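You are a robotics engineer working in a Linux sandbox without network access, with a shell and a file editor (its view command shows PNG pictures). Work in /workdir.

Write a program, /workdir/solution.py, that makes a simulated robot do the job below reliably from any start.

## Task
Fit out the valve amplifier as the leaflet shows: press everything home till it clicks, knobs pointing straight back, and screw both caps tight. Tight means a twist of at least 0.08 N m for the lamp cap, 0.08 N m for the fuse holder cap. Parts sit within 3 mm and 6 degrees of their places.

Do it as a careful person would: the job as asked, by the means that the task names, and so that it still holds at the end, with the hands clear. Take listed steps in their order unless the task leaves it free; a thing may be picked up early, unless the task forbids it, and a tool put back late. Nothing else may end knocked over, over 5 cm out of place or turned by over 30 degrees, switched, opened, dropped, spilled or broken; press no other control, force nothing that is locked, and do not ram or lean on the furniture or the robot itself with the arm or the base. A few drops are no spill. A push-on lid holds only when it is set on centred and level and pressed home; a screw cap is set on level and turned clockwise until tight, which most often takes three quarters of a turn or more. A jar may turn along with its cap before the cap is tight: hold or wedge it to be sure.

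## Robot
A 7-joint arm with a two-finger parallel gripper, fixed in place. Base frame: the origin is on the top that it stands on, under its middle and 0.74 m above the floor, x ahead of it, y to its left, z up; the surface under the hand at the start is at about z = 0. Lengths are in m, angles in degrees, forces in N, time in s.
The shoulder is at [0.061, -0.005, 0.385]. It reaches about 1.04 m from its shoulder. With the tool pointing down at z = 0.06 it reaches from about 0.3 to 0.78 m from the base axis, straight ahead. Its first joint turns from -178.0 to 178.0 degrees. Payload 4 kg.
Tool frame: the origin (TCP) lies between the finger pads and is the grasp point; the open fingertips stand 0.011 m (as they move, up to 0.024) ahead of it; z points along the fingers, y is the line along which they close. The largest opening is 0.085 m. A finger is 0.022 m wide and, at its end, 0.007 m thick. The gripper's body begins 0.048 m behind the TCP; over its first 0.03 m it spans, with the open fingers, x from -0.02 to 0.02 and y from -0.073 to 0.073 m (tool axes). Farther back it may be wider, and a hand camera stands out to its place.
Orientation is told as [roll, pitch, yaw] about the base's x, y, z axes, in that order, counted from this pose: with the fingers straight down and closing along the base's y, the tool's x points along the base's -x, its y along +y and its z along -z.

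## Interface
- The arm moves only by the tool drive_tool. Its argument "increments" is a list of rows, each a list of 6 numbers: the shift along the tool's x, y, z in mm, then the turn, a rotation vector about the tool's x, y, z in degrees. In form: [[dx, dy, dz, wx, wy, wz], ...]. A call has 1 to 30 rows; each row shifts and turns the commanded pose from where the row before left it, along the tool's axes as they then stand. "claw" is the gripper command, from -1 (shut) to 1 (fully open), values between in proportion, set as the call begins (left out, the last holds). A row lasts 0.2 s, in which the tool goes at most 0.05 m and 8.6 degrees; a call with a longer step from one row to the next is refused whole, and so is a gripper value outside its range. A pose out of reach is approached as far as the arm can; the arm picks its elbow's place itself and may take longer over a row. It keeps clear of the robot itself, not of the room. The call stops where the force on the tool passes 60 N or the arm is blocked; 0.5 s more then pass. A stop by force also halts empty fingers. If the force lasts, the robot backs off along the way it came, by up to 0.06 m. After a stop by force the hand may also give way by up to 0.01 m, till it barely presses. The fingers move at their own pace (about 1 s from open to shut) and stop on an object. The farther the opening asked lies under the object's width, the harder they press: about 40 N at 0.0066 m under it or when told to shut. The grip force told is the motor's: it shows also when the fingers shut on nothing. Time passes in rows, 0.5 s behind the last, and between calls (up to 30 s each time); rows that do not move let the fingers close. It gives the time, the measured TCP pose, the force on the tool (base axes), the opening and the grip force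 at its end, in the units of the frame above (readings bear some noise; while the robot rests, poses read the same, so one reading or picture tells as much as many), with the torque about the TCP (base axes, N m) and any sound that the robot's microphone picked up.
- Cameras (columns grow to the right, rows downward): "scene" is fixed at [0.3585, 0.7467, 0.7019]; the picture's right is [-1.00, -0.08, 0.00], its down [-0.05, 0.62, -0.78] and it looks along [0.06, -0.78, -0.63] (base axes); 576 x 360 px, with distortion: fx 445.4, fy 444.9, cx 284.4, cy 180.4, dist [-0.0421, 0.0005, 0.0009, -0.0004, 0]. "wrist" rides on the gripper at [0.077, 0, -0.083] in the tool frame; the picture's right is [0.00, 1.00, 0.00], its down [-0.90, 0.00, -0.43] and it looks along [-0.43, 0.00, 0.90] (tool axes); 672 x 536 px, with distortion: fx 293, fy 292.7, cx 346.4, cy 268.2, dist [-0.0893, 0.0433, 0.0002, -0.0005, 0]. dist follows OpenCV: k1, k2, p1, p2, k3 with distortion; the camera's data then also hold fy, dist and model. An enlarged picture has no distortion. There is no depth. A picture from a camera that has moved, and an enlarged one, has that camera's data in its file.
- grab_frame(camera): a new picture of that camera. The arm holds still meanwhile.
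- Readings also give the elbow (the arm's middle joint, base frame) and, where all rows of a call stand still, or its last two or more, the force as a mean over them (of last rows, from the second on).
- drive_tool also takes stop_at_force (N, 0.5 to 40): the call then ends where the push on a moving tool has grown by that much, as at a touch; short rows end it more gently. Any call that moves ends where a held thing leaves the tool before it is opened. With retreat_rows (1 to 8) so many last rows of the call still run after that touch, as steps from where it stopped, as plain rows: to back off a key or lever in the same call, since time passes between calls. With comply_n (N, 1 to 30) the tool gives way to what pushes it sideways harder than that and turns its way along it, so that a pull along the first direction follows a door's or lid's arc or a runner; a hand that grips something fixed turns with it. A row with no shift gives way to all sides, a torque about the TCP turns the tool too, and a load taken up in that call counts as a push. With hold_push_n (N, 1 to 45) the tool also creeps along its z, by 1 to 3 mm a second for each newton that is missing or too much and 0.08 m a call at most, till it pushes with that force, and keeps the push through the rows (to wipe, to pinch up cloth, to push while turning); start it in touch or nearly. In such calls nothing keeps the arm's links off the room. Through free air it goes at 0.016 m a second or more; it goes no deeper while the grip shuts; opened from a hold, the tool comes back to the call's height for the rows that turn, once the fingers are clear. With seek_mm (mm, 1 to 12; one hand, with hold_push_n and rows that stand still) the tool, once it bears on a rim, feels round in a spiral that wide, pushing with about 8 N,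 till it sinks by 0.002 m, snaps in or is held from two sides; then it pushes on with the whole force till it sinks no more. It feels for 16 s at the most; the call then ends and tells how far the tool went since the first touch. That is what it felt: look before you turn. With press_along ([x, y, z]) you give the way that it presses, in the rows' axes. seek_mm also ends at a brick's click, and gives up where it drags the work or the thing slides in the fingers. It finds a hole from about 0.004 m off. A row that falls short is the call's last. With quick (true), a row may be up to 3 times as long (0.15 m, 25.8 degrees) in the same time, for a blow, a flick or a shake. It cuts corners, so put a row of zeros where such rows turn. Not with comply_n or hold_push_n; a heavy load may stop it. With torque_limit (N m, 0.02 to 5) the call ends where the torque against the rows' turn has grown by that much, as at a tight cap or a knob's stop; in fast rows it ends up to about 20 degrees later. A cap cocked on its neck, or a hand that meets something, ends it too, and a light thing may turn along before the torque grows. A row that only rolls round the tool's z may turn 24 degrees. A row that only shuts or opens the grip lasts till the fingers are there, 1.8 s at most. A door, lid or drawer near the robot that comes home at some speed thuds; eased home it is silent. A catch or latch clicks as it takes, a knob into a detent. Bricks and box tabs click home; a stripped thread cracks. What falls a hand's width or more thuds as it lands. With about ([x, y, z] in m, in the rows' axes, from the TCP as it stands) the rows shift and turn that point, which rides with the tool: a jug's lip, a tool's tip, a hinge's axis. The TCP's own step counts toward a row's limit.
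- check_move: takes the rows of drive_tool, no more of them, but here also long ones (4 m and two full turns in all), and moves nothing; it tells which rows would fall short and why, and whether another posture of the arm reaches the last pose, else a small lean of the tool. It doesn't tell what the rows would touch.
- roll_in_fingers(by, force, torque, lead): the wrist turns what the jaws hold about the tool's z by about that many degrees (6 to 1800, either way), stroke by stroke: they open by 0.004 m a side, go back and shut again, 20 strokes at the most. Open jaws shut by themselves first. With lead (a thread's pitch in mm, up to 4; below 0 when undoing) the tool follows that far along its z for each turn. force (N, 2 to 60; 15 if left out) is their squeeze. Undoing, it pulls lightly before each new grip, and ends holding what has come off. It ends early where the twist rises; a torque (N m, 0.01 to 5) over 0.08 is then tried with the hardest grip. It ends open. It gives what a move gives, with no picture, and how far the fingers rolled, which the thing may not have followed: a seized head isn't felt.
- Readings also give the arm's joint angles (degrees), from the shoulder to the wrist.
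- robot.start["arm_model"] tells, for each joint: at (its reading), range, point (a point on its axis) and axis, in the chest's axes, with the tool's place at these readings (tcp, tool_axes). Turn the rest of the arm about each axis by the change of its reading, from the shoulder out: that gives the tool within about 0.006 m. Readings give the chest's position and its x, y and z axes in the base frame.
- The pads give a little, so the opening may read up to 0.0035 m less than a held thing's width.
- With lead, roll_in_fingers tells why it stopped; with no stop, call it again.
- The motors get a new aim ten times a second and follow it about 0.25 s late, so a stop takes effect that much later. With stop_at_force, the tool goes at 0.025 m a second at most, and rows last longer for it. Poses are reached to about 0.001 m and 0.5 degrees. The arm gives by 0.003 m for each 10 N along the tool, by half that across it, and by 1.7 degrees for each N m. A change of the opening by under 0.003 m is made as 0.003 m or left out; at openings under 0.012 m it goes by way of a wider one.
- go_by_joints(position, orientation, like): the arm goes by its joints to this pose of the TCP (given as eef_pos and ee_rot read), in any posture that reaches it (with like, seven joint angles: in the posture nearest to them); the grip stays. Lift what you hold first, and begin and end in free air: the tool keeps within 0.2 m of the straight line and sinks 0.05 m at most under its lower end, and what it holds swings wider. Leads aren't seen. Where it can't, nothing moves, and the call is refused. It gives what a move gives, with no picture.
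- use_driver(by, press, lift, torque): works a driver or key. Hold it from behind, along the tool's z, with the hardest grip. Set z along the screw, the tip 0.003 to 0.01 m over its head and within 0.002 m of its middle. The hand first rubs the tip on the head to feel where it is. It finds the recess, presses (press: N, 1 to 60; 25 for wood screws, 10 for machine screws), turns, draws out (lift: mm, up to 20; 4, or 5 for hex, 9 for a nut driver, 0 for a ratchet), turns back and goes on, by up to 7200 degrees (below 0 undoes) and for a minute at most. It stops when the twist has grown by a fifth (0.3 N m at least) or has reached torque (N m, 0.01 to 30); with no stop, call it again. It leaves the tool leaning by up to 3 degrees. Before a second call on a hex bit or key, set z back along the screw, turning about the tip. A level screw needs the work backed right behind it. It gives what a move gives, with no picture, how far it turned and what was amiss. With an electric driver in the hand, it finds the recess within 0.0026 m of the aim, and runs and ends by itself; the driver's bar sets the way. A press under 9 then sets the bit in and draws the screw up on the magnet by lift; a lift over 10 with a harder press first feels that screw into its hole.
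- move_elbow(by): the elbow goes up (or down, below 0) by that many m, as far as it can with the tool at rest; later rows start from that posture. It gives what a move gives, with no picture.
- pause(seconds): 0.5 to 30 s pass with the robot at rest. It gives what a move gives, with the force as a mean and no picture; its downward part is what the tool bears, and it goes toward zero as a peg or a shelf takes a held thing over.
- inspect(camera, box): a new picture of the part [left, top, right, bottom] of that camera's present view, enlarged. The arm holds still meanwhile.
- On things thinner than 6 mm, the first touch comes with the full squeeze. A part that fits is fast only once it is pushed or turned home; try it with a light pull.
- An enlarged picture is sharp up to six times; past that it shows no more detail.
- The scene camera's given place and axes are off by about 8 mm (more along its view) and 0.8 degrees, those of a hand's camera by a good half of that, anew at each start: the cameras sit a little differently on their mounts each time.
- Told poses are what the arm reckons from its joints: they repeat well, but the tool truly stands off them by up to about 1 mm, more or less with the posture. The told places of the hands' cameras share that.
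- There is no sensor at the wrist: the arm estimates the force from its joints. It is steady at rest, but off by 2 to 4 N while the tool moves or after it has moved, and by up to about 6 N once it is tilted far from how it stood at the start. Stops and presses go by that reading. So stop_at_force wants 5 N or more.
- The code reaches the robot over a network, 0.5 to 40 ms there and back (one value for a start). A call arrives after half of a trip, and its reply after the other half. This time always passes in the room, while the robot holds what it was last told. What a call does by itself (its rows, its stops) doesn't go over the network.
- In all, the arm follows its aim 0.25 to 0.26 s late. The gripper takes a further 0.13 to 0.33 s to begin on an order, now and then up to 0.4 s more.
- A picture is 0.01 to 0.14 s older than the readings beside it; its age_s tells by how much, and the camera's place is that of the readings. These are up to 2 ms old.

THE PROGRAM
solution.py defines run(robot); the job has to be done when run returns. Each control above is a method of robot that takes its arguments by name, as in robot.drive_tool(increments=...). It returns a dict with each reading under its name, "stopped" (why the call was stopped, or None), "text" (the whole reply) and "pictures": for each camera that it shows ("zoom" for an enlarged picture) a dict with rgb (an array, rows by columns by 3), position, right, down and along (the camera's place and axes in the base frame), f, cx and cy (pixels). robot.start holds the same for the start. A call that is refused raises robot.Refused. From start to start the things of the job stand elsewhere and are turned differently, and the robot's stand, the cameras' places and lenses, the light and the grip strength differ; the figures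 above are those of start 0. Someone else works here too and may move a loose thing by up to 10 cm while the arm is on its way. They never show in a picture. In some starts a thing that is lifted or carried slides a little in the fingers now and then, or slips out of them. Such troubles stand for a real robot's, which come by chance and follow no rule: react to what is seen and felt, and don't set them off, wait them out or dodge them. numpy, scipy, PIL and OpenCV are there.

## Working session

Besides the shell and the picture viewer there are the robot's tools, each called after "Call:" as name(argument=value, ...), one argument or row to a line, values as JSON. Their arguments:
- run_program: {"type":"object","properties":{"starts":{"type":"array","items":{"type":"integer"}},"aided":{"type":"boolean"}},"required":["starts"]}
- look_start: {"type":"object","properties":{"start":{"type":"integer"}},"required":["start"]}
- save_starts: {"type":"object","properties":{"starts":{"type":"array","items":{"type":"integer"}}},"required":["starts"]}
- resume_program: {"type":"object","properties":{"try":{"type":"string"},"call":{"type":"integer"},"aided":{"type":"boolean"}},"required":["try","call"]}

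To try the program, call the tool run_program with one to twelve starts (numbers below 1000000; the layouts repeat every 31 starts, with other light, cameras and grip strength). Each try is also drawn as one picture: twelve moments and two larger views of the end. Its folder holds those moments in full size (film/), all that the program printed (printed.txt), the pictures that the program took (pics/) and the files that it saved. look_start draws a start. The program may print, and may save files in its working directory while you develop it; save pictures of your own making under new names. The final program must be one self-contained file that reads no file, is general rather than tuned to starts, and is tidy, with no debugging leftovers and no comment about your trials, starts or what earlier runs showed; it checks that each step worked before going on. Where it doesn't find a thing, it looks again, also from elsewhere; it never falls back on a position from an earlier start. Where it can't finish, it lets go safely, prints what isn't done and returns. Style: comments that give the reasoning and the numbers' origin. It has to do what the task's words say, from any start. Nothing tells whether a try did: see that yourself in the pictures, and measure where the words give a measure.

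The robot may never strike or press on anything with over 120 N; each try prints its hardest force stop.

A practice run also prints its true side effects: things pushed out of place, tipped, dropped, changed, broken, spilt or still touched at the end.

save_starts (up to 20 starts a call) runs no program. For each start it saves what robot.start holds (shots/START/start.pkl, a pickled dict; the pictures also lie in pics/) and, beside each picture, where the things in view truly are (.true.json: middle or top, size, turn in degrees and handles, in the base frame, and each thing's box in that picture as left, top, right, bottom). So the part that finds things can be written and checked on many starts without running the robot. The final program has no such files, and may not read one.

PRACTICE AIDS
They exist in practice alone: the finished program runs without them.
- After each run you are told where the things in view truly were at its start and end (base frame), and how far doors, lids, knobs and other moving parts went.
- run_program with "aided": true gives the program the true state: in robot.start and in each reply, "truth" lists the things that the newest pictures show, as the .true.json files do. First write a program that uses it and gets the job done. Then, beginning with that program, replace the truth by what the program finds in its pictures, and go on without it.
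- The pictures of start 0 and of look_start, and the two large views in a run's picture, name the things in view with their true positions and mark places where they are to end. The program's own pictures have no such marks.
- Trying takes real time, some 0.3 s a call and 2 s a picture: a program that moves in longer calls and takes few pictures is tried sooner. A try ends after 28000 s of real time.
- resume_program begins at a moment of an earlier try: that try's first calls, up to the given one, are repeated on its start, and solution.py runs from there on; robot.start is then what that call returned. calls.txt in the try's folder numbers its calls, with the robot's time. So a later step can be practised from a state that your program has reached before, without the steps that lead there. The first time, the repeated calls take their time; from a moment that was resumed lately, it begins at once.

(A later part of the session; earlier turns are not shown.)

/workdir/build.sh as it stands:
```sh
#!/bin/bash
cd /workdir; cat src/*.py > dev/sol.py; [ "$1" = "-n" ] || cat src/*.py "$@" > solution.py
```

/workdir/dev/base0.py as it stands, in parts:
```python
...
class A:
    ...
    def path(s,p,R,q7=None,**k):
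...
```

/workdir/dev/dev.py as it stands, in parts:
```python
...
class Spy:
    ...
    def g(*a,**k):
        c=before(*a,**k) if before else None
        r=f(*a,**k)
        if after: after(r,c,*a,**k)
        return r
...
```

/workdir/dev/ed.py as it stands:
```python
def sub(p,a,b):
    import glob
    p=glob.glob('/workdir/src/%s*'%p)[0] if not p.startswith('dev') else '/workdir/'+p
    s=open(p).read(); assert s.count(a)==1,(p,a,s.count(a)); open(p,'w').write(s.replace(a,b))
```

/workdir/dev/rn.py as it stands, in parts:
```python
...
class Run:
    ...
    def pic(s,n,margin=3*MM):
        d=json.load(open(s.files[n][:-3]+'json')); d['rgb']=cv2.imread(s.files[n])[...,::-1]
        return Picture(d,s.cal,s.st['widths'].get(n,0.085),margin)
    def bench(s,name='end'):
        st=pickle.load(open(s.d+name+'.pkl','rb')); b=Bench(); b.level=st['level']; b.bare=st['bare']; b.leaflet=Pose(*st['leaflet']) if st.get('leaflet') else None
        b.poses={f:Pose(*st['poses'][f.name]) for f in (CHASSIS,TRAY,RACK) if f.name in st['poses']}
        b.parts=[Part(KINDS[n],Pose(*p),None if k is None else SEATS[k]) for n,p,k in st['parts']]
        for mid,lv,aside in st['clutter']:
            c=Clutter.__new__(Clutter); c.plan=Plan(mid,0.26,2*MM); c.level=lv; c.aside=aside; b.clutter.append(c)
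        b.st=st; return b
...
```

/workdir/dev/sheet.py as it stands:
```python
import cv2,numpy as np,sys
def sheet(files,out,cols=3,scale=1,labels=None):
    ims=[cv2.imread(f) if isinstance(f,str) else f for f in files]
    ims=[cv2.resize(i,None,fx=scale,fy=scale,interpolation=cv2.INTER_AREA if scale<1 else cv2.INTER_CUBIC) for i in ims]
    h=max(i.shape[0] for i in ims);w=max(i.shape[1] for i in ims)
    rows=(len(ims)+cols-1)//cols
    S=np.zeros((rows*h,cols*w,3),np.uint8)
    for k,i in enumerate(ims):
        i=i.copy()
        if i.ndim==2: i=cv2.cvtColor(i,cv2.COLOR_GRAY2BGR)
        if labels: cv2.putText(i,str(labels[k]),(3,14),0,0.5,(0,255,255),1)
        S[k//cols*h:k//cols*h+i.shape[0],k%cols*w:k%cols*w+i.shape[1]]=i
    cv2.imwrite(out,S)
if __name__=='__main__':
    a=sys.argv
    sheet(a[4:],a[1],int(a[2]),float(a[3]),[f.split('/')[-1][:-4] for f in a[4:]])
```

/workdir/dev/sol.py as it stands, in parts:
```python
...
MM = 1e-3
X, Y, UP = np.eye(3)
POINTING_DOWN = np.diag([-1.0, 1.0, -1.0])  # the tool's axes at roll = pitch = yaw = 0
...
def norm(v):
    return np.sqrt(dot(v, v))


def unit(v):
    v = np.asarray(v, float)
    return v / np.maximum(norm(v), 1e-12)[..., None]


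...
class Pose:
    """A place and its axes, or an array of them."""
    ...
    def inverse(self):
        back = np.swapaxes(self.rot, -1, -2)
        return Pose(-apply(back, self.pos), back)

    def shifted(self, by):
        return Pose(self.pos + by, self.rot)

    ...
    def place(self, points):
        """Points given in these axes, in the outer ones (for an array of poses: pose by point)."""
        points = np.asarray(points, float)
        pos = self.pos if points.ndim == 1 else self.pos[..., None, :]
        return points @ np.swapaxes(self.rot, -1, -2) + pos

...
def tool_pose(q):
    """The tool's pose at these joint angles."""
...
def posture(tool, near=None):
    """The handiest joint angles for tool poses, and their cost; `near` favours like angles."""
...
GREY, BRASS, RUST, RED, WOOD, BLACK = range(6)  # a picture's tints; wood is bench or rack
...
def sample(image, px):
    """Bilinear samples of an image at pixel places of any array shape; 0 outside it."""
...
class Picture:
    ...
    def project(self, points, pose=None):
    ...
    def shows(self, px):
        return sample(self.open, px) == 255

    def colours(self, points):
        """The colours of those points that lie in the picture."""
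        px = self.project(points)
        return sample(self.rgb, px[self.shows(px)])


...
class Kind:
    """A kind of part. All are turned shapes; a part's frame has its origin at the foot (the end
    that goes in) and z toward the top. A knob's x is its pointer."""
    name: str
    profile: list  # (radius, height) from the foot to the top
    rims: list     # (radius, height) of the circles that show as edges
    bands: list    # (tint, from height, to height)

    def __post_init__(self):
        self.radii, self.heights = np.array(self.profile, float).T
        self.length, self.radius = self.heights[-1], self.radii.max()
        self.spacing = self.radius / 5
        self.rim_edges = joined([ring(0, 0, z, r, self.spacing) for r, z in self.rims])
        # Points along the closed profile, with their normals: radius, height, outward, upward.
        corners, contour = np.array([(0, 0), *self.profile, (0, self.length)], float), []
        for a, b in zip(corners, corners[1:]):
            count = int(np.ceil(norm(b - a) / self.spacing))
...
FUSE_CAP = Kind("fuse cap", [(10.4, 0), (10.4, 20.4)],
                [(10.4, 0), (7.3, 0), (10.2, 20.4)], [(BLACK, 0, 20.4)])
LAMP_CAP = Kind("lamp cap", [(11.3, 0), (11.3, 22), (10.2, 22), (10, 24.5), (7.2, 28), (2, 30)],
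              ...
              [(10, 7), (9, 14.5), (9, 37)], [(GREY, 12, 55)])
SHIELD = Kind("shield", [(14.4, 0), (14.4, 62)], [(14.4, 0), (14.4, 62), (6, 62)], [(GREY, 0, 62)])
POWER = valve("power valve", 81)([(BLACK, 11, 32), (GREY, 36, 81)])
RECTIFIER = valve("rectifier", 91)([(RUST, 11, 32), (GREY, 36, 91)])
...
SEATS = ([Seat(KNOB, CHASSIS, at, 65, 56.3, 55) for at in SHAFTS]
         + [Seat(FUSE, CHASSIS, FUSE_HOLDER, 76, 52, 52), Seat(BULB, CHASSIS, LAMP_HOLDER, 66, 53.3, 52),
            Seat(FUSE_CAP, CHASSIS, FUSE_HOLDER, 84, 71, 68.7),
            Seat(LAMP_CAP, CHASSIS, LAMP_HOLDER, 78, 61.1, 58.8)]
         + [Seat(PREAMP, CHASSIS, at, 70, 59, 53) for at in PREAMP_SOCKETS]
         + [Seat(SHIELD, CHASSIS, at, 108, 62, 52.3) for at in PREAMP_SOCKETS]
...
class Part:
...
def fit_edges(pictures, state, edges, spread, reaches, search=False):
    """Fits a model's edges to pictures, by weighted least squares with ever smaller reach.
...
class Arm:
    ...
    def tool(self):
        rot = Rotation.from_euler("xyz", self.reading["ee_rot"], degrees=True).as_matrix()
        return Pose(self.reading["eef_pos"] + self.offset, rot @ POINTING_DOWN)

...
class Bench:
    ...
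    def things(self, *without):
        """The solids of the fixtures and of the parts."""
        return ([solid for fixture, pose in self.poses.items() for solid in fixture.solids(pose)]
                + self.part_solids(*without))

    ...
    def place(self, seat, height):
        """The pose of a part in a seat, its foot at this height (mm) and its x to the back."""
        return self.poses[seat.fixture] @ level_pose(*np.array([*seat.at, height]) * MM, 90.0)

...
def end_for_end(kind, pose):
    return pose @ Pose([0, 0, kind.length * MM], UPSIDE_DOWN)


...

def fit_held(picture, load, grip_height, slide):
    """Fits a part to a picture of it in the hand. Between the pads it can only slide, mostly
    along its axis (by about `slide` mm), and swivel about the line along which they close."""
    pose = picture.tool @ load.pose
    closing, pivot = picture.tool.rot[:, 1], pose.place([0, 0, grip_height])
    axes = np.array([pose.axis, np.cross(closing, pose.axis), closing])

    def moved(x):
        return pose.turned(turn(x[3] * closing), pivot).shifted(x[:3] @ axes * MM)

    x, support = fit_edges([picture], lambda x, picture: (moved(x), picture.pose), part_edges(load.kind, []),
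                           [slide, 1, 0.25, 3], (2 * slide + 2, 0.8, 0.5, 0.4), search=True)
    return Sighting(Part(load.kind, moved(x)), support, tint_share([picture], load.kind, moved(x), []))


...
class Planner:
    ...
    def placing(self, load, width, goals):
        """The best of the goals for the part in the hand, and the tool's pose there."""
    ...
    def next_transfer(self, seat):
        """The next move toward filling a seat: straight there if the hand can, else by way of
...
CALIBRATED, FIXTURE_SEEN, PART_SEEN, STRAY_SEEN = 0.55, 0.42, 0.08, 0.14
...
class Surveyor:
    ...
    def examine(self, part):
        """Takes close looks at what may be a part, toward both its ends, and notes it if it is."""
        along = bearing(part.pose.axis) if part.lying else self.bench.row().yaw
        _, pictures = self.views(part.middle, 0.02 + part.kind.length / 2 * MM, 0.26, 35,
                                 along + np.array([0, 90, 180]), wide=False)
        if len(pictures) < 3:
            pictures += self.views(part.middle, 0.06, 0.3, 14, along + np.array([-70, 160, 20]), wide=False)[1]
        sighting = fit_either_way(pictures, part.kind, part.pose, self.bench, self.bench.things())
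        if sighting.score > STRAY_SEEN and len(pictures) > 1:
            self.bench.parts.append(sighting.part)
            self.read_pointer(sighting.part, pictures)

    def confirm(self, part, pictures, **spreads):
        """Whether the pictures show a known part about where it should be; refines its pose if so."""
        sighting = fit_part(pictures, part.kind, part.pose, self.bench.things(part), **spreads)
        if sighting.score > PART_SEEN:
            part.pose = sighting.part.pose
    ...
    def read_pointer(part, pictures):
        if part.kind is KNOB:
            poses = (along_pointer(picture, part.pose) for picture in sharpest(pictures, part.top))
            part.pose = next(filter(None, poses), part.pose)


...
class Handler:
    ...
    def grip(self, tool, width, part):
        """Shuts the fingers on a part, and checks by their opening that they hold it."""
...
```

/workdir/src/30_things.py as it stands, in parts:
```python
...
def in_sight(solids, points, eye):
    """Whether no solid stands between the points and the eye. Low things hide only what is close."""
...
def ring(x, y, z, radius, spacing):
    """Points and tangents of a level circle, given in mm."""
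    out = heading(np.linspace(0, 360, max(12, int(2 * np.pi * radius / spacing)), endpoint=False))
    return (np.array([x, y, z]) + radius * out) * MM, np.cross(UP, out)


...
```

View /workdir/view/a.png

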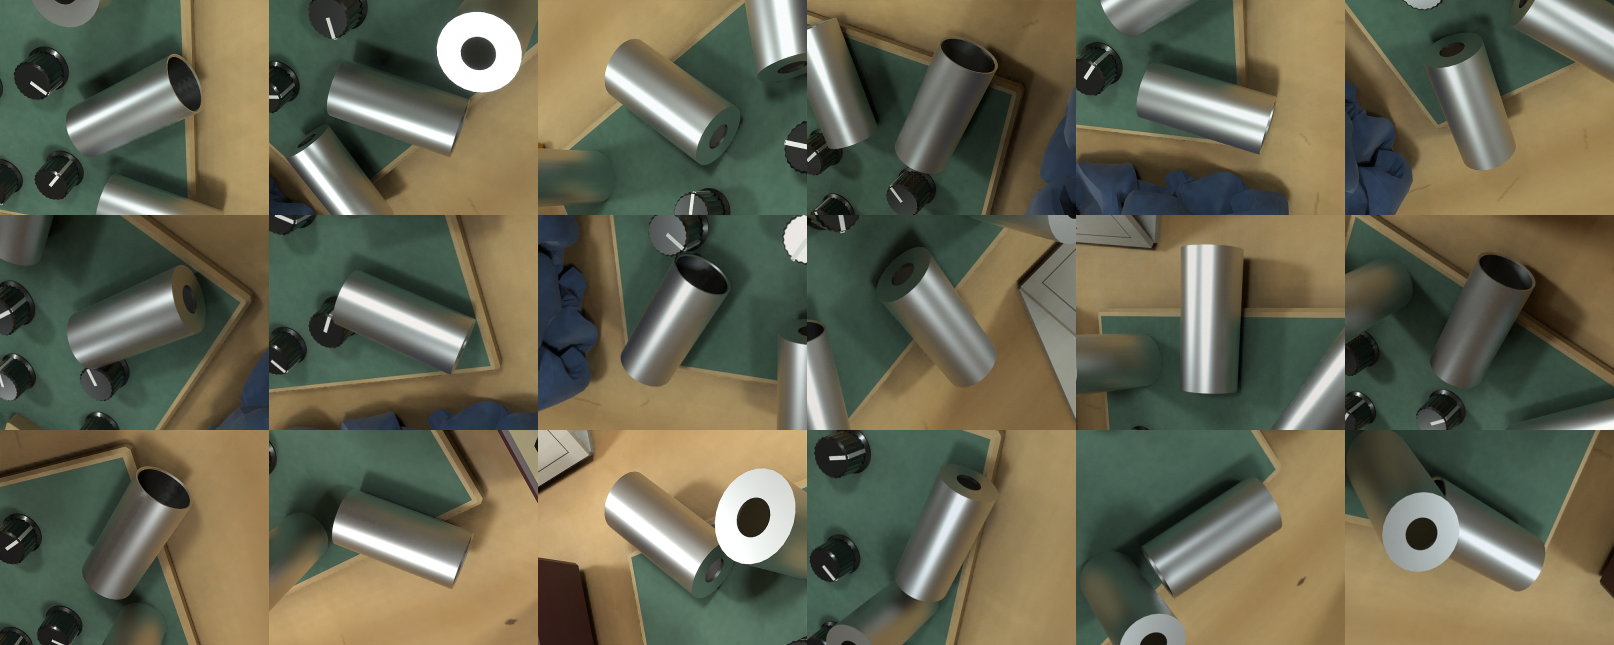

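```bash
cd /workdir; cat src/30_things.py | sed -n 1,110p; cat > dev/e1.py <<'E'
from rn import *
def hole(pic,kind,pose,others,r,z):
    pts,tan=ring(0,0,z,r,kind.spacing/2)
    out=(1 if z else -1)*pose.axis
    face=pose.place([0,0,z*MM]); cos=unit(pic.pose.pos-face)@out
    if cos<0.25: return None
    sh=in_sight(others,pose.place(pts),pic.pose.pos)&pic.shows(pic.project(pose.place(pts)))
    if sh.mean()<0.5: return None
    x,s=fit_edges([pic],lambda x,p:(pose.shifted(x*MM),p.pose),lambda p,q:(pts[sh],tan[sh]),[1,1,1],(3,.6,.6),search=True)
    ann=np.vstack([ring(0,0,z,rr,2)[0] for rr in (8,10,12)]); inn=np.vstack([ring(0,0,z,rr,2)[0] for rr in (2,4)])
    return 'c%.2f s%.2f ann%s in%s'%(cos,s,np.median(pic.colours(pose.place(ann)),0).astype(int),np.median(pic.colours(pose.place(inn)),0).astype(int))
for r,n,snap in (('20:0',66,'s0096'),('20:0',75,'s0096'),('20:26',95,None),('20:26',107,None),('20:28',68,None),('20:5',66,None)):
    R=Run(r); ks=sorted(k for k in R.files if k<=n)[-3:]
    b=R.bench(os.path.basename(sorted(glob.glob(R.d+'s0*.pkl'))[0])[:-4]); P=[R.pic(k) for k in ks]
    c=P[0].pose.pos+0.26*P[0].pose.axis
    part=min([p for p in b.parts if p.kind is SHIELD and p.lying],key=lambda p:norm(P[0].project(p.middle)-P[0].size/2))
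    for name,pose in (('rec',part.pose),('flip',end_for_end(SHIELD,part.pose))):
        print(r,n,name,[h for p in P if (h:=hole(p,SHIELD,pose,b.things(part),6,62))])
E
cd dev; python3 e1.py
```

```text
# --------------------------------------------------------------------------------------
# Solids, for tests of clearance and of sight
# --------------------------------------------------------------------------------------

def outside(*gaps):
    """Signed distance from the gaps to a solid's faces along its own axes."""
    return (np.sqrt(sum(np.maximum(gap, 0) ** 2 for gap in gaps))
            + np.minimum(functools.reduce(np.maximum, gaps), 0))


def coordinates(pose, points):
    """The x, y and z of points in a pose's axes, as three arrays."""
    local = pose.rot.T @ points.reshape(-1, 3).T - (pose.pos @ pose.rot)[:, None]
    return local.reshape((3,) + points.shape[:-1])


class Box:
    def __init__(self, frame, low, high):
        """`low` and `high` are opposite corners in the frame's axes, in mm."""
        low, high = np.array(low) * MM, np.array(high) * MM
        self.pose, self.half = frame @ Pose((low + high) / 2), (high - low) / 2
        self.top = self.pose.pos[2] + self.half[2]

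    def distance(self, points):
        return outside(*(np.abs(c) - half for c, half in zip(coordinates(self.pose, points), self.half)))

    def corners(self):
        return self.pose.place(np.stack(grid(*[(-1, 1)] * 3), -1) * self.half)


class Rod:
    def __init__(self, frame, x, y, radius, low, high):
        """A cylinder along the frame's z, in mm."""
        self.pose = frame @ Pose(np.array([x, y, (low + high) / 2]) * MM)
        self.half = np.array([radius, (high - low) / 2]) * MM

    def distance(self, points):
        x, y, z = coordinates(self.pose, points)
        return outside(np.sqrt(x * x + y * y) - self.half[0], np.abs(z) - self.half[1])

    def corners(self):
        around, end = grid(range(0, 360, 30), (-1, 1))
        return self.pose.place(self.half[0] * heading(around) + np.outer(end, UP) * self.half[1])


class Turned:
    def __init__(self, frame, radii, heights):
        """A shape turned about the frame's z, in mm. Its distances are rough but right in sign."""
        self.pose, self.radii, self.heights = frame, radii * MM, heights * MM

    def distance(self, points):
        (x, y, z), half = coordinates(self.pose, points), self.heights[-1] / 2
        return outside(np.hypot(x, y) - np.interp(z, self.heights, self.radii), np.abs(z - half) - half)


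def distance_to(solids, points):
    return functools.reduce(np.minimum, (solid.distance(points) for solid in solids),
                            np.full(points.shape[:-1], np.inf))


def clearance(solids, poses, groups, enough=15 * MM, hopeless=-np.inf):
    """The least gap between the solids and groups of balls that ride with each of the poses.
    Gaps above `enough` or below `hopeless` are not worked out exactly."""
    gaps = np.full(len(poses), enough)
    if not len(poses):
        return gaps
    middles = groups[..., :3].mean(1)
    spans = (norm(groups[..., :3] - middles[:, None]) + groups[..., 3]).max(1)
    middles, centre = poses.place(middles), poses.pos.mean(0)
    low, high = middles.min(0), middles.max(0)  # of each group over all poses
    for solid in sorted(solids, key=lambda solid: solid.distance(centre)):
        near = np.flatnonzero(solid.distance((low + high) / 2) - norm(high - low) / 2 - spans < enough)
        open_poses = np.flatnonzero(gaps > hopeless)
        if len(near) and len(open_poses):
            rough = solid.distance(middles[open_poses[:, None], near])
            gaps[open_poses] = np.minimum(gaps[open_poses], (rough + spans[near]).min(1))
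            pose, group = np.nonzero(rough - spans[near] < gaps[open_poses, None])
            pose, group = open_poses[pose], near[group]
            exact = solid.distance(poses[pose].place(groups[group, :, :3])) - groups[group, :, 3]
            np.minimum.at(gaps, pose, exact.min(1))
    return gaps


def in_sight(solids, points, eye):
    """Whether no solid stands between the points and the eye. Low things hide only what is close."""
    steps = np.array([2.5, 4, 6, 9, 13, 18, 24, 31, 40, 50, 62, 76]) * MM
    way = points[:, None] + unit(eye - points)[:, None] * steps[:, None]
    middle = way.reshape(-1, 3).mean(0)
    span = norm(way - middle).max()
    return distance_to([s for s in solids if s.distance(middle) < span], way).min(1) > -0.3 * MM


# --------------------------------------------------------------------------------------
# The things of the job. All sizes are in mm, measured in pictures from several sides.
# --------------------------------------------------------------------------------------

def ring(x, y, z, radius, spacing):
    """Points and tangents of a level circle, given in mm."""
    out = heading(np.linspace(0, 360, max(12, int(2 * np.pi * radius / spacing)), endpoint=False))
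    return (np.array([x, y, z]) + radius * out) * MM, np.cross(UP, out)


def rectangle(x, y, z, length, width, spacing):
    """Points and tangents of a level rectangle about (x, y), given in mm."""
    points, tangents = [], []
    for along, across, run, off in ((X, Y, length, width), (Y, X, width, length)):
        steps = np.linspace(2 - run / 2, run / 2 - 2, max(2, int(run / spacing)))[:, None]
        for side in (-1, 1):
            points.append(np.array([x, y, z]) + steps * along + side * off / 2 * across)
            tangents.append(np.tile(along, (len(steps), 1)))
20:0 66 rec ['c0.39 s0.33 ann[31 32 30] in[41 44 42]']
20:0 66 flip ['c0.48 s0.41 ann[53 72 60] in[56 71 63]']
20:0 75 rec ['c0.42 s0.38 ann[21 20 17] in[26 26 23]']
20:0 75 flip ['c0.47 s0.97 ann[48 64 51] in[32 28 19]']
20:26 95 rec ['c0.45 s0.90 ann[71 66 43] in[30 32 30]']
20:26 95 flip ['c0.45 s0.16 ann[20 20 18] in[20 20 17]']
20:26 107 rec ['c0.47 s0.91 ann[40 52 42] in[31 29 23]']
20:26 107 flip ['c0.44 s0.30 ann[17 16 13] in[16 14 11]']
20:28 68 rec ['c0.46 s0.32 ann[26 26 24] in[30 29 27]']
20:28 68 flip ['c0.46 s0.92 ann[63 84 70] in[71 70 66]']
20:5 66 rec ['c0.43 s0.99 ann[77 77 59] in[17 17 14]']
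20:5 66 flip []
```

```bash
cd /workdir; grep -h -E "calib|located" runs/020_start*/ev.txt | cut -c1-150; sed -n 125,245p src/40_vision.py; grep -v "==" runs/020_start0/ev.txt | sed -n 14,40p | cut -c1-140
```

```text
24 t40 calib (-3.0 1.8 -4.1) [ 0.54 -0.1  -0.62] chassis (355.5 -32.8 0.5) -135.0 s0.74
40 t56 located rack (566.0 182.9 0.6) -135.4
57 t80 located tray (116.7 -276.6 0.6) -134.8
24 t36 calib (-1.4 -4.3 -0.7) [ 0.07  0.55 -0.06] chassis (279.7 211.0 0.1) -90.0 s0.75
40 t52 located rack (269.9 522.9 -0.0) 90.0
57 t74 located tray (279.4 -114.1 0.0) -90.0
24 t34 calib (-2.1 0.6 10.2) [-0.14 -0.68  0.02] chassis (279.1 210.4 0.5) -90.3 s0.81
40 t50 located rack (269.0 521.6 0.5) -90.2
57 t72 located tray (278.1 -113.7 0.6) -90.3
24 t43 calib (3.6 5.1 -6.1) [ 0.04  0.16 -0.11] chassis (283.1 125.5 -0.3) 88.6 s0.72
40 t59 located rack (268.8 421.8 -0.4) -90.0
56 t81 located tray (273.4 -208.3 -0.3) -92.1
        tone = cv2.GaussianBlur(picture.tone(), (0, 0), np.clip(blur, 0.1, 3))
        return sample(tone, px), picture.shows(px)

    def edge_field(self, pictures, z):
        """Mean edge direction of the pictures on a plane, as a vector of twice the angle (so an
        edge's sign does not count). Its length nears 1 for any clear edge, whatever the contrast."""
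        total, views = 0, 0
        for picture in pictures:
            tone, seen = self.lay(picture, z)
            seen = cv2.erode(seen.astype(np.uint8), np.ones((5, 5)))
            dx, dy = (cv2.Sobel(tone, -1, *order, scale=1 / 8) for order in ((1, 0), (0, 1)))
            xx, xy, yy = dot(dx, dx), dot(dx, dy), dot(dy, dy)
            total = total + np.dstack([xx - yy, 2 * xy]) * (seen / (xx + yy + 0.25 ** 2))[..., None]
            views = views + seen
        return (total / np.maximum(views, min(len(pictures), 1.5))[..., None]).astype(np.float32)

    def match(self, field, edges, yaws):
        """For each cell, the best agreement (up to 1) of a flat pattern of edges, and its yaw."""
        points, tangents = edges
        half = int(norm(points[:, :2]).max() / self.cell) + 2
        best, best_yaw = np.full(field.shape[:2], -1, np.float32), np.zeros(field.shape[:2])
        for yaw in yaws:
            column, row = np.round((points @ about(UP, yaw).T)[:, :2] / self.cell).astype(int).T + half
            doubled = heading(2 * (bearing(tangents) + yaw + 90)) / len(points)
            score = 0
            for channel in range(2):
                kernel = np.zeros((2 * half + 1,) * 2, np.float32)
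                np.add.at(kernel, (row, column), doubled[:, channel])
                score = score + cv2.filter2D(field[..., channel], -1, kernel,
                                             borderType=cv2.BORDER_CONSTANT)
            best_yaw[score > best] = yaw
            best = np.maximum(best, score)
        return best, best_yaw

    def peaks(self, score, apart, most):
        """Rows and columns of the highest cells that are at least `apart` from higher ones."""
        size = 2 * int(apart / self.cell) + 1
        rows, columns = np.nonzero((score == cv2.dilate(score, np.ones((size, size)))) & (score > 0))
        order = np.argsort(-score[rows, columns])[:most]
        return list(zip(rows[order], columns[order]))


def moved_level(pose, x):
    """A pose shifted by x[:3] (mm) and turned about the upright by x[3]."""
    return Pose(pose.pos + x[:3] * MM, about(UP, x[3]) @ pose.rot)


def fixture_edges(fixture, others=()):
    """The `edges` function of fit_edges for a fixture; what is in sight is worked out once."""
    in_view = {}

    def edges(picture, pose):
        if picture not in in_view:
            in_view[picture] = in_sight(fixture.solids(pose) + list(others),
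                                        pose.place(fixture.edges[0]), picture.pose.pos)
        return tuple(column[in_view[picture]] for column in fixture.edges)
    return edges


def fit_fixture(pictures, fixture, pose, others=(), shift=2.0):
    """A fixture's pose after fitting its edges, and the share of them that was found.
    Its place is known to about `shift` (mm) beforehand."""
    x, support = fit_edges(pictures, lambda x, picture: (moved_level(pose, x), picture.pose),
                           fixture_edges(fixture, others), [shift, shift, 0.05, shift / 2.5],
                           (3 * shift, shift / 2 + 0.5, 1, 0.6), search=True)
    return moved_level(pose, x), support


def face_share(pictures, fixture, pose):
    """How much of a fixture's face has its own hue."""
    like = np.vstack([p.calibration.likeness(p.colours(fixture.face(pose))) for p in pictures])
    return like[:, list(HUES).index(fixture.hue)].sum() / max(len(like), 100)


def search_fixture(pictures, fixture, plan, bench, others=()):
    """The best-fitting pose of a fixture anywhere on the plan, and its support."""
    field = plan.edge_field(pictures, bench + fixture.top * MM)
    field = cv2.GaussianBlur(field, (0, 0), 0.8)
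    low = np.abs(fixture.edges[0][:, 2] / MM - fixture.top) < 14
    score, yaws = plan.match(field, tuple(column[low] for column in fixture.edges), np.arange(0, 360, 2))
    poses = [level_pose(*plan.xy[cell], bench, yaws[cell]) for cell in plan.peaks(score, 0.02, 6)]
    # The chassis is the first thing sought, before colours can be judged.
    poses = [pose for pose in poses if fixture is CHASSIS or face_share(pictures, fixture, pose) > 0.4]
    fits = [fit_fixture(pictures, fixture, pose @ flip, others, 3)
            for pose in poses[:2] for flip in (Pose(), HALF_TURN)]
    return max(fits, key=lambda fit: fit[1], default=(None, 0))


def search_leaflet(pictures, row):
    """The leaflet's pose behind the chassis, or None: where pictures show paper just inside the
    lower part of its outline and the bench just outside."""
    pose = row @ Pose([0, 0.19, 0])
    for step, count in ((12.0, 13), (3.0, 4)):
        steps = np.arange(-count, count + 1) * step
        x, y, yaw = grid(steps * MM, steps * MM, steps / 4)
        poses, score = pose @ level_pose(x, y, 0, yaw), 0
        foot, side = np.linspace(-0.9, 0.9, 12) * LEAFLET_HALF, np.linspace(20, 120, 6)
        inner, outer = ((poses @ LEAFLET_FACE).place(MM * np.array(
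            [(x, 0, inset) for x in foot] + [(way * (LEAFLET_HALF - inset), 0, z) for z in side for way in (1, -1)]))
            for inset in (step + 1, -step - 1))
        for picture in pictures:
            tints = picture.tints * (picture.open[..., None] > 0)
            inside, beside = (sample(tints, picture.project(points)) / 255 for points in (inner, outer))
            score = np.maximum(score, (inside[..., GREY] - inside[..., BLACK]) * beside[..., WOOD])
        pose, support = poses[score.mean(1).argmax()], score.mean(1).max()
    return pose if support > 0.4 else None


def calibrate(pictures, chassis, others):
    """The camera's true place on its mount, and the chassis's pose, from pictures of the chassis
    taken with the tool turned and leaning different ways. Also gives the edges' support."""
    def mount_error(x):
        return Pose(x[4:7] * MM, turn(x[7:10]))

    x, support = fit_edges(
        pictures, lambda x, picture: (moved_level(chassis, x), picture.told @ mount_error(x)),
        fixture_edges(CHASSIS, others), [10, 10, 0.1, 2, 5, 5, 5, 0.6, 0.6, 0.6],
        (12, 9, 7, 5, 4, 3, 2, 1.5, 1, 0.7, 0.5, 0.5))
    return mount_error(x), moved_level(chassis, x), support


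110 t177  refit s0.79 (-0.3 0.7 -0.0) -0.06
114 t188 STOP stopped in row 2: it sank and bears again, or is held from two sides; the commanded pose is now the measured o
117 t189  trued by 0.6 left -0.9
120 t193  inserted foot (0.2 0.2 56.2) clicks 1
123 t196  glance knob 93/74 d (0.2 0.1 -0.4) a1.1 z55.1 ptr 0.2 T(-0.9 2.4 0.1)/0 
123 t196 PLAN knob (134 -285 17) up0 c1.2 a15 h10 tilt15 -> seat cpu0
127 t203  glance knob 86/71 d (0.0 -1.7 -0.0) a0.1 z8.5 ptr -34.8 T(0.6 0.6 0.5)/0 
131 t208  grip w20.7/21.0 f40 off (-0.2 -0.3 0.4)
135 t215  held 92/48 d (-0.8 0.3 -1.0) a1.5 spin0.1  T(-0.3 1.5 -0.6)/0
136 t215  refit s0.79 (0.1 -0.9 0.0) 0.16
140 t219  trued by 0.0 left -0.0
143 t222  inserted foot (0.1 0.2 56.3) clicks 0
146 t225  glance knob 94/70 d (0.1 0.3 -0.5) a1.3 z56.3 ptr 0.1 T(-0.2 1.8 0.3)/0 
156 t240  top press True
157 t240  glance knob 77/84 d (-0.2 0.3 0.2) a0.3 z55.7 ptr 1.0 T(-0.6 1.8 0.7)/0 
157 t240 PLAN knob (139 -220 17) up0 c1.3 a15 h10 tilt15 -> seat cpu0
161 t247  glance knob 80/69 d (0.3 -1.9 -0.0) a0.1 z8.6 ptr -9.9 T(0.6 -0.1 0.6)/0 
165 t252  grip w20.4/21.0 f40 off (-0.1 0.1 -0.1)
169 t259  held 93/60 d (-0.9 0.9 -0.9) a1.7 spin0.5  T(-0.4 1.6 -0.4)/0
170 t259  refit s0.77 (0.5 0.4 -0.1) 0.04
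174 t266 STOP stopped in row 2: it sank and bears again, or is held from two sides; the commanded pose is now the measured o
175 t266  trued by 0.0 left -0.2
178 t270  inserted foot (0.5 -0.0 56.2) clicks 0
181 t272  glance knob 92/76 d (0.3 0.0 -0.5) a1.0 z56.3 ptr -0.9 T(0.3 1.8 0.3)/0 
192 t289  top press True
193 t289  glance knob 96/87 d (0.1 -0.1 -0.4) a0.4 z55.0 ptr -0.5 T(0.1 1.6 0.0)/0 
193 t289 PLAN knob (178 -242 17) up0 c1.3 a8 h10 tilt8 -> seat cpu0
```

```bash
cd /workdir; git status 2>/dev/null | head -3; cat dev/ed.py; python3 dev/rn.py 4 0.6 20:28 86 89 92 255 281 308 318 325; grep -E "^(25[5-9]|28[2-8]) " runs/020_start28/log.txt | cut -c1-200
```

```text
def sub(p,a,b):
    import glob
    p=glob.glob('/workdir/src/%s*'%p)[0] if not p.startswith('dev') else '/workdir/'+p
    s=open(p).read(); assert s.count(a)==1,(p,a,s.count(a)); open(p,'w').write(s.replace(a,b))
255 inspect
256 drive incre=6 stop_=7.0 t 381.2 [294.1, -222.7, 40.1] [2, 8, 91] F [0.2, 0.9, 0.2] Tz 0.03 w 38.9 0 q [-27, 50, 14, 134, 33, -7, -86]  
257 drive incre=2 stop_=7.0 t 382.1 [293.1, -220.9, 33.0] [2, 8, 92] F [0.9, 0.9, -0.1] Tz 0.16 w 38.9 0 q [-26, 51, 15, 134, 33, -9, -86]  
258 drive incre=2 stop_=7.0 t 383.3 [293.4, -220.9, 31.5] [1, 7, 92] F [1.3, 0.7, 0.5] Tz 0.02 w 39.1 0 q [-26, 51, 16, 134, 34, -10, -86]  stopped in row 2: the force on the tool changed by as much a
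259 drive incre=4 t 384.6 [293.8, -221.6, 68.5] [1, 7, 92] F [0.2, 1.6, -1.2] Tz -0.03 w 38.9 0 q [-29, 44, 11, 135, 35, -2, -86]  
282 drive incre=6 stop_=7.0 t 411.5 [294.1, -224.3, 39.7] [1, 7, 91] F [-0.2, 0.1, -0.4] Tz 0.1 w 37.9 0 q [-28, 50, 13, 134, 27, -8, -80]  
283 drive incre=2 stop_=7.0 t 412.4 [294.8, -224.5, 33.1] [1, 8, 90] F [0.5, 0.7, -0.6] Tz 0.08 w 37.9 0 q [-27, 51, 14, 134, 26, -9, -80]  
284 drive incre=2 stop_=7.0 t 413.3 [293.9, -224.0, 26.9] [1, 7, 91] F [0.6, 0.1, -0.1] Tz 0.12 w 37.9 0 q [-27, 52, 14, 134, 26, -9, -80]  
285 drive incre=1 claw=-1.0 t 414.6 [293.8, -223.9, 28.2] [1, 8, 91] F [0.2, 0.8, 2.9] Tz 0.01 w 26.4 40 q [-27, 52, 14, 134, 26, -9, -80]  
286 drive incre=4 t 415.4 [294.0, -223.7, 32.2] [1, 8, 91] F [0.0, 0.1, 7.1] Tz 0.15 w 0.0 30 q [-27, 51, 14, 134, 26, -9, -80]  stopped in row 2: the force on the tool passed its limit at 60 N (the 
287 drive incre=7 t 416.3 [293.1, -224.1, 71.9] [1, 8, 91] F [-1.2, 0.7, 0.2] Tz 0.12 w 0.0 30 q [-30, 43, 10, 134, 27, -1, -79]  stopped in row 3: the held thing left the tool; the commanded pose is 
288 drive incre=5 t 417.8 [293.0, -223.9, 161.0] [1, 8, 91] F [-0.3, 1.3, -0.3] Tz 0.0 w 0.0 31 q [-39, 27, -1, 132, 23, 19, -73]  
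```

View /workdir/view/a.png

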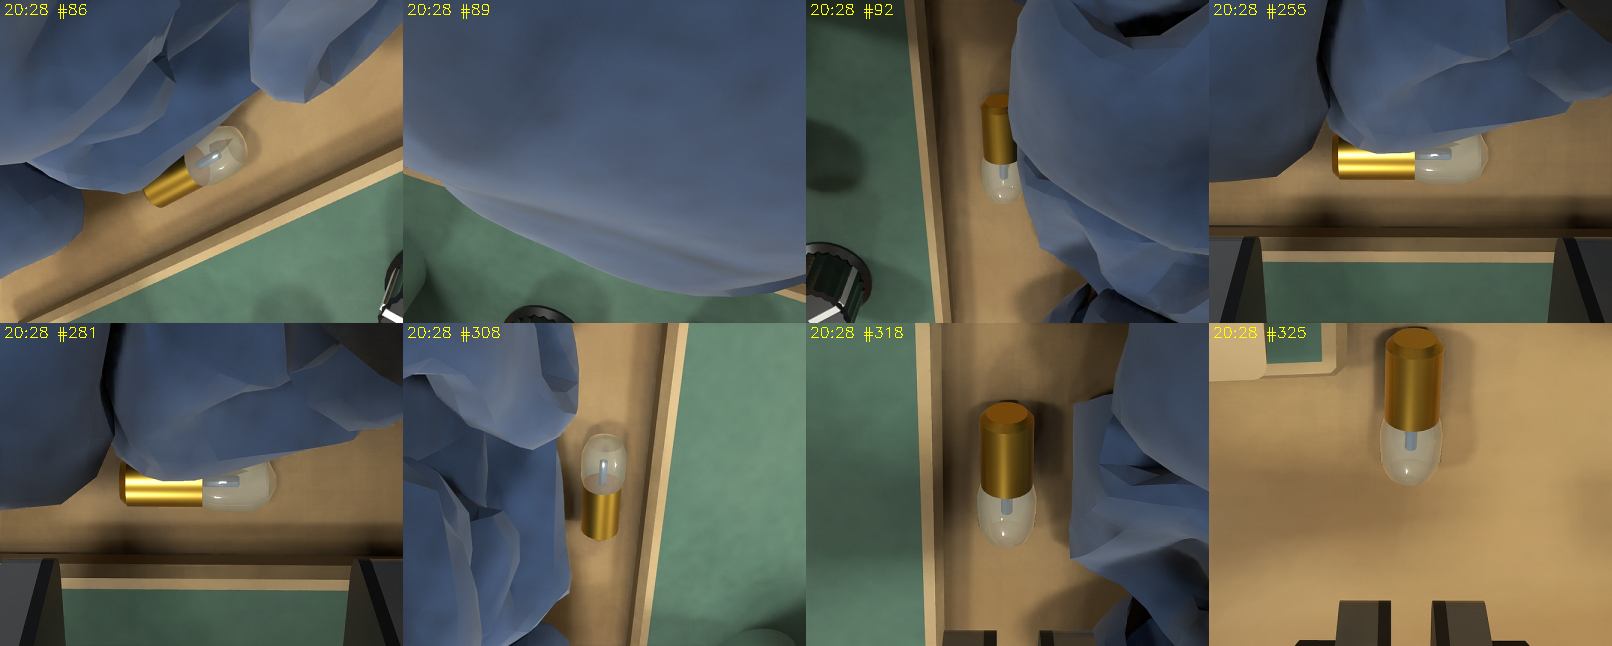

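```bash
cd /workdir/dev; cat > e2.py <<'E'
from rn import *
R=Run('20:5'); b=R.bench('p0591'); pl=Planner(b)
T=pl.next_transfer(SEATS[12]); b.parts.remove(T.part)
load=Part(T.part.kind,T.grip.inverse()); g,tool=pl.placing(load,T.width,T.goals)
print(g.pose.pos,tool.pos,Rotation.from_matrix(tool.rot@POINTING_DOWN).as_euler('xyz',degrees=True),posture(tool))
q0=np.array([76, 60, 11, 82, -16, 41, -147.])
goal=tool.shifted(UP*0.025)
qg=posture(goal,q0)[0]; print(qg)
for h in (0.08,0.11):
    a=goal.shifted(UP*(h-goal.pos[2])); print(posture(a,qg), posture(tool_pose(q0).shifted(UP*(h-0.047)),q0))
E
python3 e2.py; grep -E "^60[2-4] " ../runs/020_start5/calls.txt | cut -c1-300; python3 - <<'E'
import pickle
d=pickle.load(open('/workdir/shots/5/start.pkl','rb'))
for j in d['arm_model']['joints'] if 'joints' in d['arm_model'] else d['arm_model']: print(j)
E
```

```text
[0.12       0.3325     0.01003817] [0.12       0.36       0.02664041] [9.54166404e-15 0.00000000e+00 1.30000000e+01] (array([8.03806881e+01, 5.12194873e+01, 0.00000000e+00, 1.22032844e+02,
       2.84217094e-14, 6.74766884e+00, 1.12619312e+02]), array(6.67597989e-32))
[  59.83753554   52.25485298  -29.          121.72216165 -112.27825843
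  -24.47422394 -131.34662414]
(array([  59.86968106,   47.47407946,  -29.        ,  121.85889115,
       -123.20772675,  -25.27914828, -121.50855008]), array(2.03825448)) (array([  76.00382383,   56.50913207,   11.        ,   82.25902502,
        -14.52706864,   44.08004357, -148.10686525]), array(0.28177738))
(array([  59.79812729,   42.5200815 ,  -29.        ,  121.55385663,
       -134.20958833,  -27.20115677, -111.45691276]), array(2.53567153)) (array([  76.00120821,   53.48814275,   11.        ,   82.08093385,
        -13.29061256,   47.15042784, -149.05489494]), array(0.38109808))
602 931.3 s drive_tool
603 932.0 s drive_tool
604 932.7 s drive_tool
at
range
point
axis
slides
tcp
tool_axes
```

```bash
cd /workdir/dev; cat > /tmp/p.py <<'E'
from ed import sub
sub('35','''    bands: list    # (tint, from height, to height)
''','''    bands: list    # (tint, from height, to height)
    hole: tuple = None  # the rim that alone tells the ends apart, where the other end is plain black
''')
sub('35','''                [(10.4, 0), (7.3, 0), (10.2, 20.4)], [(BLACK, 0, 20.4)])''','''                [(10.4, 0), (7.3, 0), (10.2, 20.4)], [(BLACK, 0, 20.4)], hole=(7.3, 0))''')
sub('35','''SHIELD = Kind("shield", [(14.4, 0), (14.4, 62)], [(14.4, 0), (14.4, 62), (6, 62)], [(GREY, 0, 62)])''',
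'''SHIELD = Kind("shield", [(14.4, 0), (14.4, 62)],
              [(14.4, 0), (14.4, 62), (6, 62)], [(GREY, 0, 62)], hole=(6, 62))''')
sub('57','''def fit_held(picture''','''def hole_shown(pictures, kind, pose, others):
    """Above 0 if the end that should have the hole looks so, below 0 if it is plain black."""
    radius, height = kind.hole
    rim, tangents = ring(0, 0, height, radius, kind.spacing / 2)
    face = pose.place(ring(0, 0, height, (radius + kind.radius) / 2, kind.spacing / 2)[0])
    outward, evidence = pose.axis * (1 if height else -1), 0.0
    for picture in pictures:
        facing, px = unit(picture.pose.pos - face.mean(0)) @ outward, picture.project(face)
        shown = in_sight(others, face, picture.pose.pos) & picture.shows(px)
        if facing > 0.2 and shown.mean() > 0.4:
            black = sample(picture.tints, px[shown])[:, BLACK].mean() / 255
            support = fit_edges([picture], lambda x, picture: (pose.shifted(x * MM), picture.pose),
                                lambda *_: (rim, tangents), [1, 1, 1], (3, 0.6, 0.6), search=True)[1]
            evidence += facing * shown.mean() * (0.35 - black * (1 - support))
    return evidence


def fit_held(picture''')
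sub('70','''        if sighting.score > STRAY_SEEN and len(pictures) > 1:
            self.bench.parts.append(sighting.part)
            self.read_pointer(sighting.part, pictures)
''','''        if sighting.score > STRAY_SEEN and len(pictures) > 1:
            part, others = sighting.part, self.bench.things()
            if part.kind.hole:
                part.pose = max(part.pose, end_for_end(part.kind, part.pose),
                                key=lambda pose: hole_shown(pictures, part.kind, pose, others))
            self.bench.parts.append(part)
            self.read_pointer(part, pictures)
''')
E
python3 /tmp/p.py || (cp /tmp/p.py p_.py; python3 p_.py; rm p_.py); cd ..; ./build.sh -n; cd dev; cat > e1.py <<'E'
from rn import *
for r,n,snap in (('20:0',66,'s0096'),('20:0',75,'s0096'),('20:26',95,None),('20:26',107,None),('20:28',68,None),('20:5',66,None)):
    R=Run(r); ks=sorted(k for k in R.files if k<=n)[-3:]
    b=R.bench(os.path.basename(sorted(glob.glob(R.d+'s0*.pkl'))[0])[:-4]); P=[R.pic(k) for k in ks]
    part=min([p for p in b.parts if p.kind is SHIELD and p.lying],key=lambda p:norm(P[0].project(p.middle)-P[0].size/2))
    print(r,n,[round(hole_shown(P,SHIELD,pose,b.things(part)),2) for pose in (part.pose,end_for_end(SHIELD,part.pose))])
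R=Run('20:28'); b=R.bench('s0092')
for k,n in((SHIELD,732),(FUSE_CAP,391)):
  P=[R.pic(n)]; part=min([p for p in b.parts if p.kind is k],key=lambda p:norm(P[0].project(p.middle)-P[0].size/2))
  print(k.name,[round(hole_shown(P,k,pose,b.things(part)),2) for pose in (part.pose,end_for_end(k,part.pose))])
P=[R.pic(927)]; pose=Pose([0.15,0.45,0]); print([round(hole_shown(P,SHIELD,pose,[]),2) for pose in (pose,end_for_end(SHIELD,pose))])
E
python3 e1.py
```

```text
20:0 66 [np.float64(-0.13), np.float64(0.17)]
20:0 75 [np.float64(-0.04), np.float64(0.16)]
20:26 95 [np.float64(0.16), np.float64(-0.13)]
20:26 107 [np.float64(0.17), np.float64(-0.02)]
20:28 68 [np.float64(-0.15), np.float64(0.15)]
20:5 66 [np.float64(0.15), 0.0]
shield [np.float64(0.3), 0.0]
fuse cap [0.0, np.float64(-0.1)]
[np.float64(-0.32), 0.0]Traceback (most recent call last):
  File "/tmp/p.py", line 1, in <module>
    from ed import sub
ModuleNotFoundError: No module named 'ed'
```

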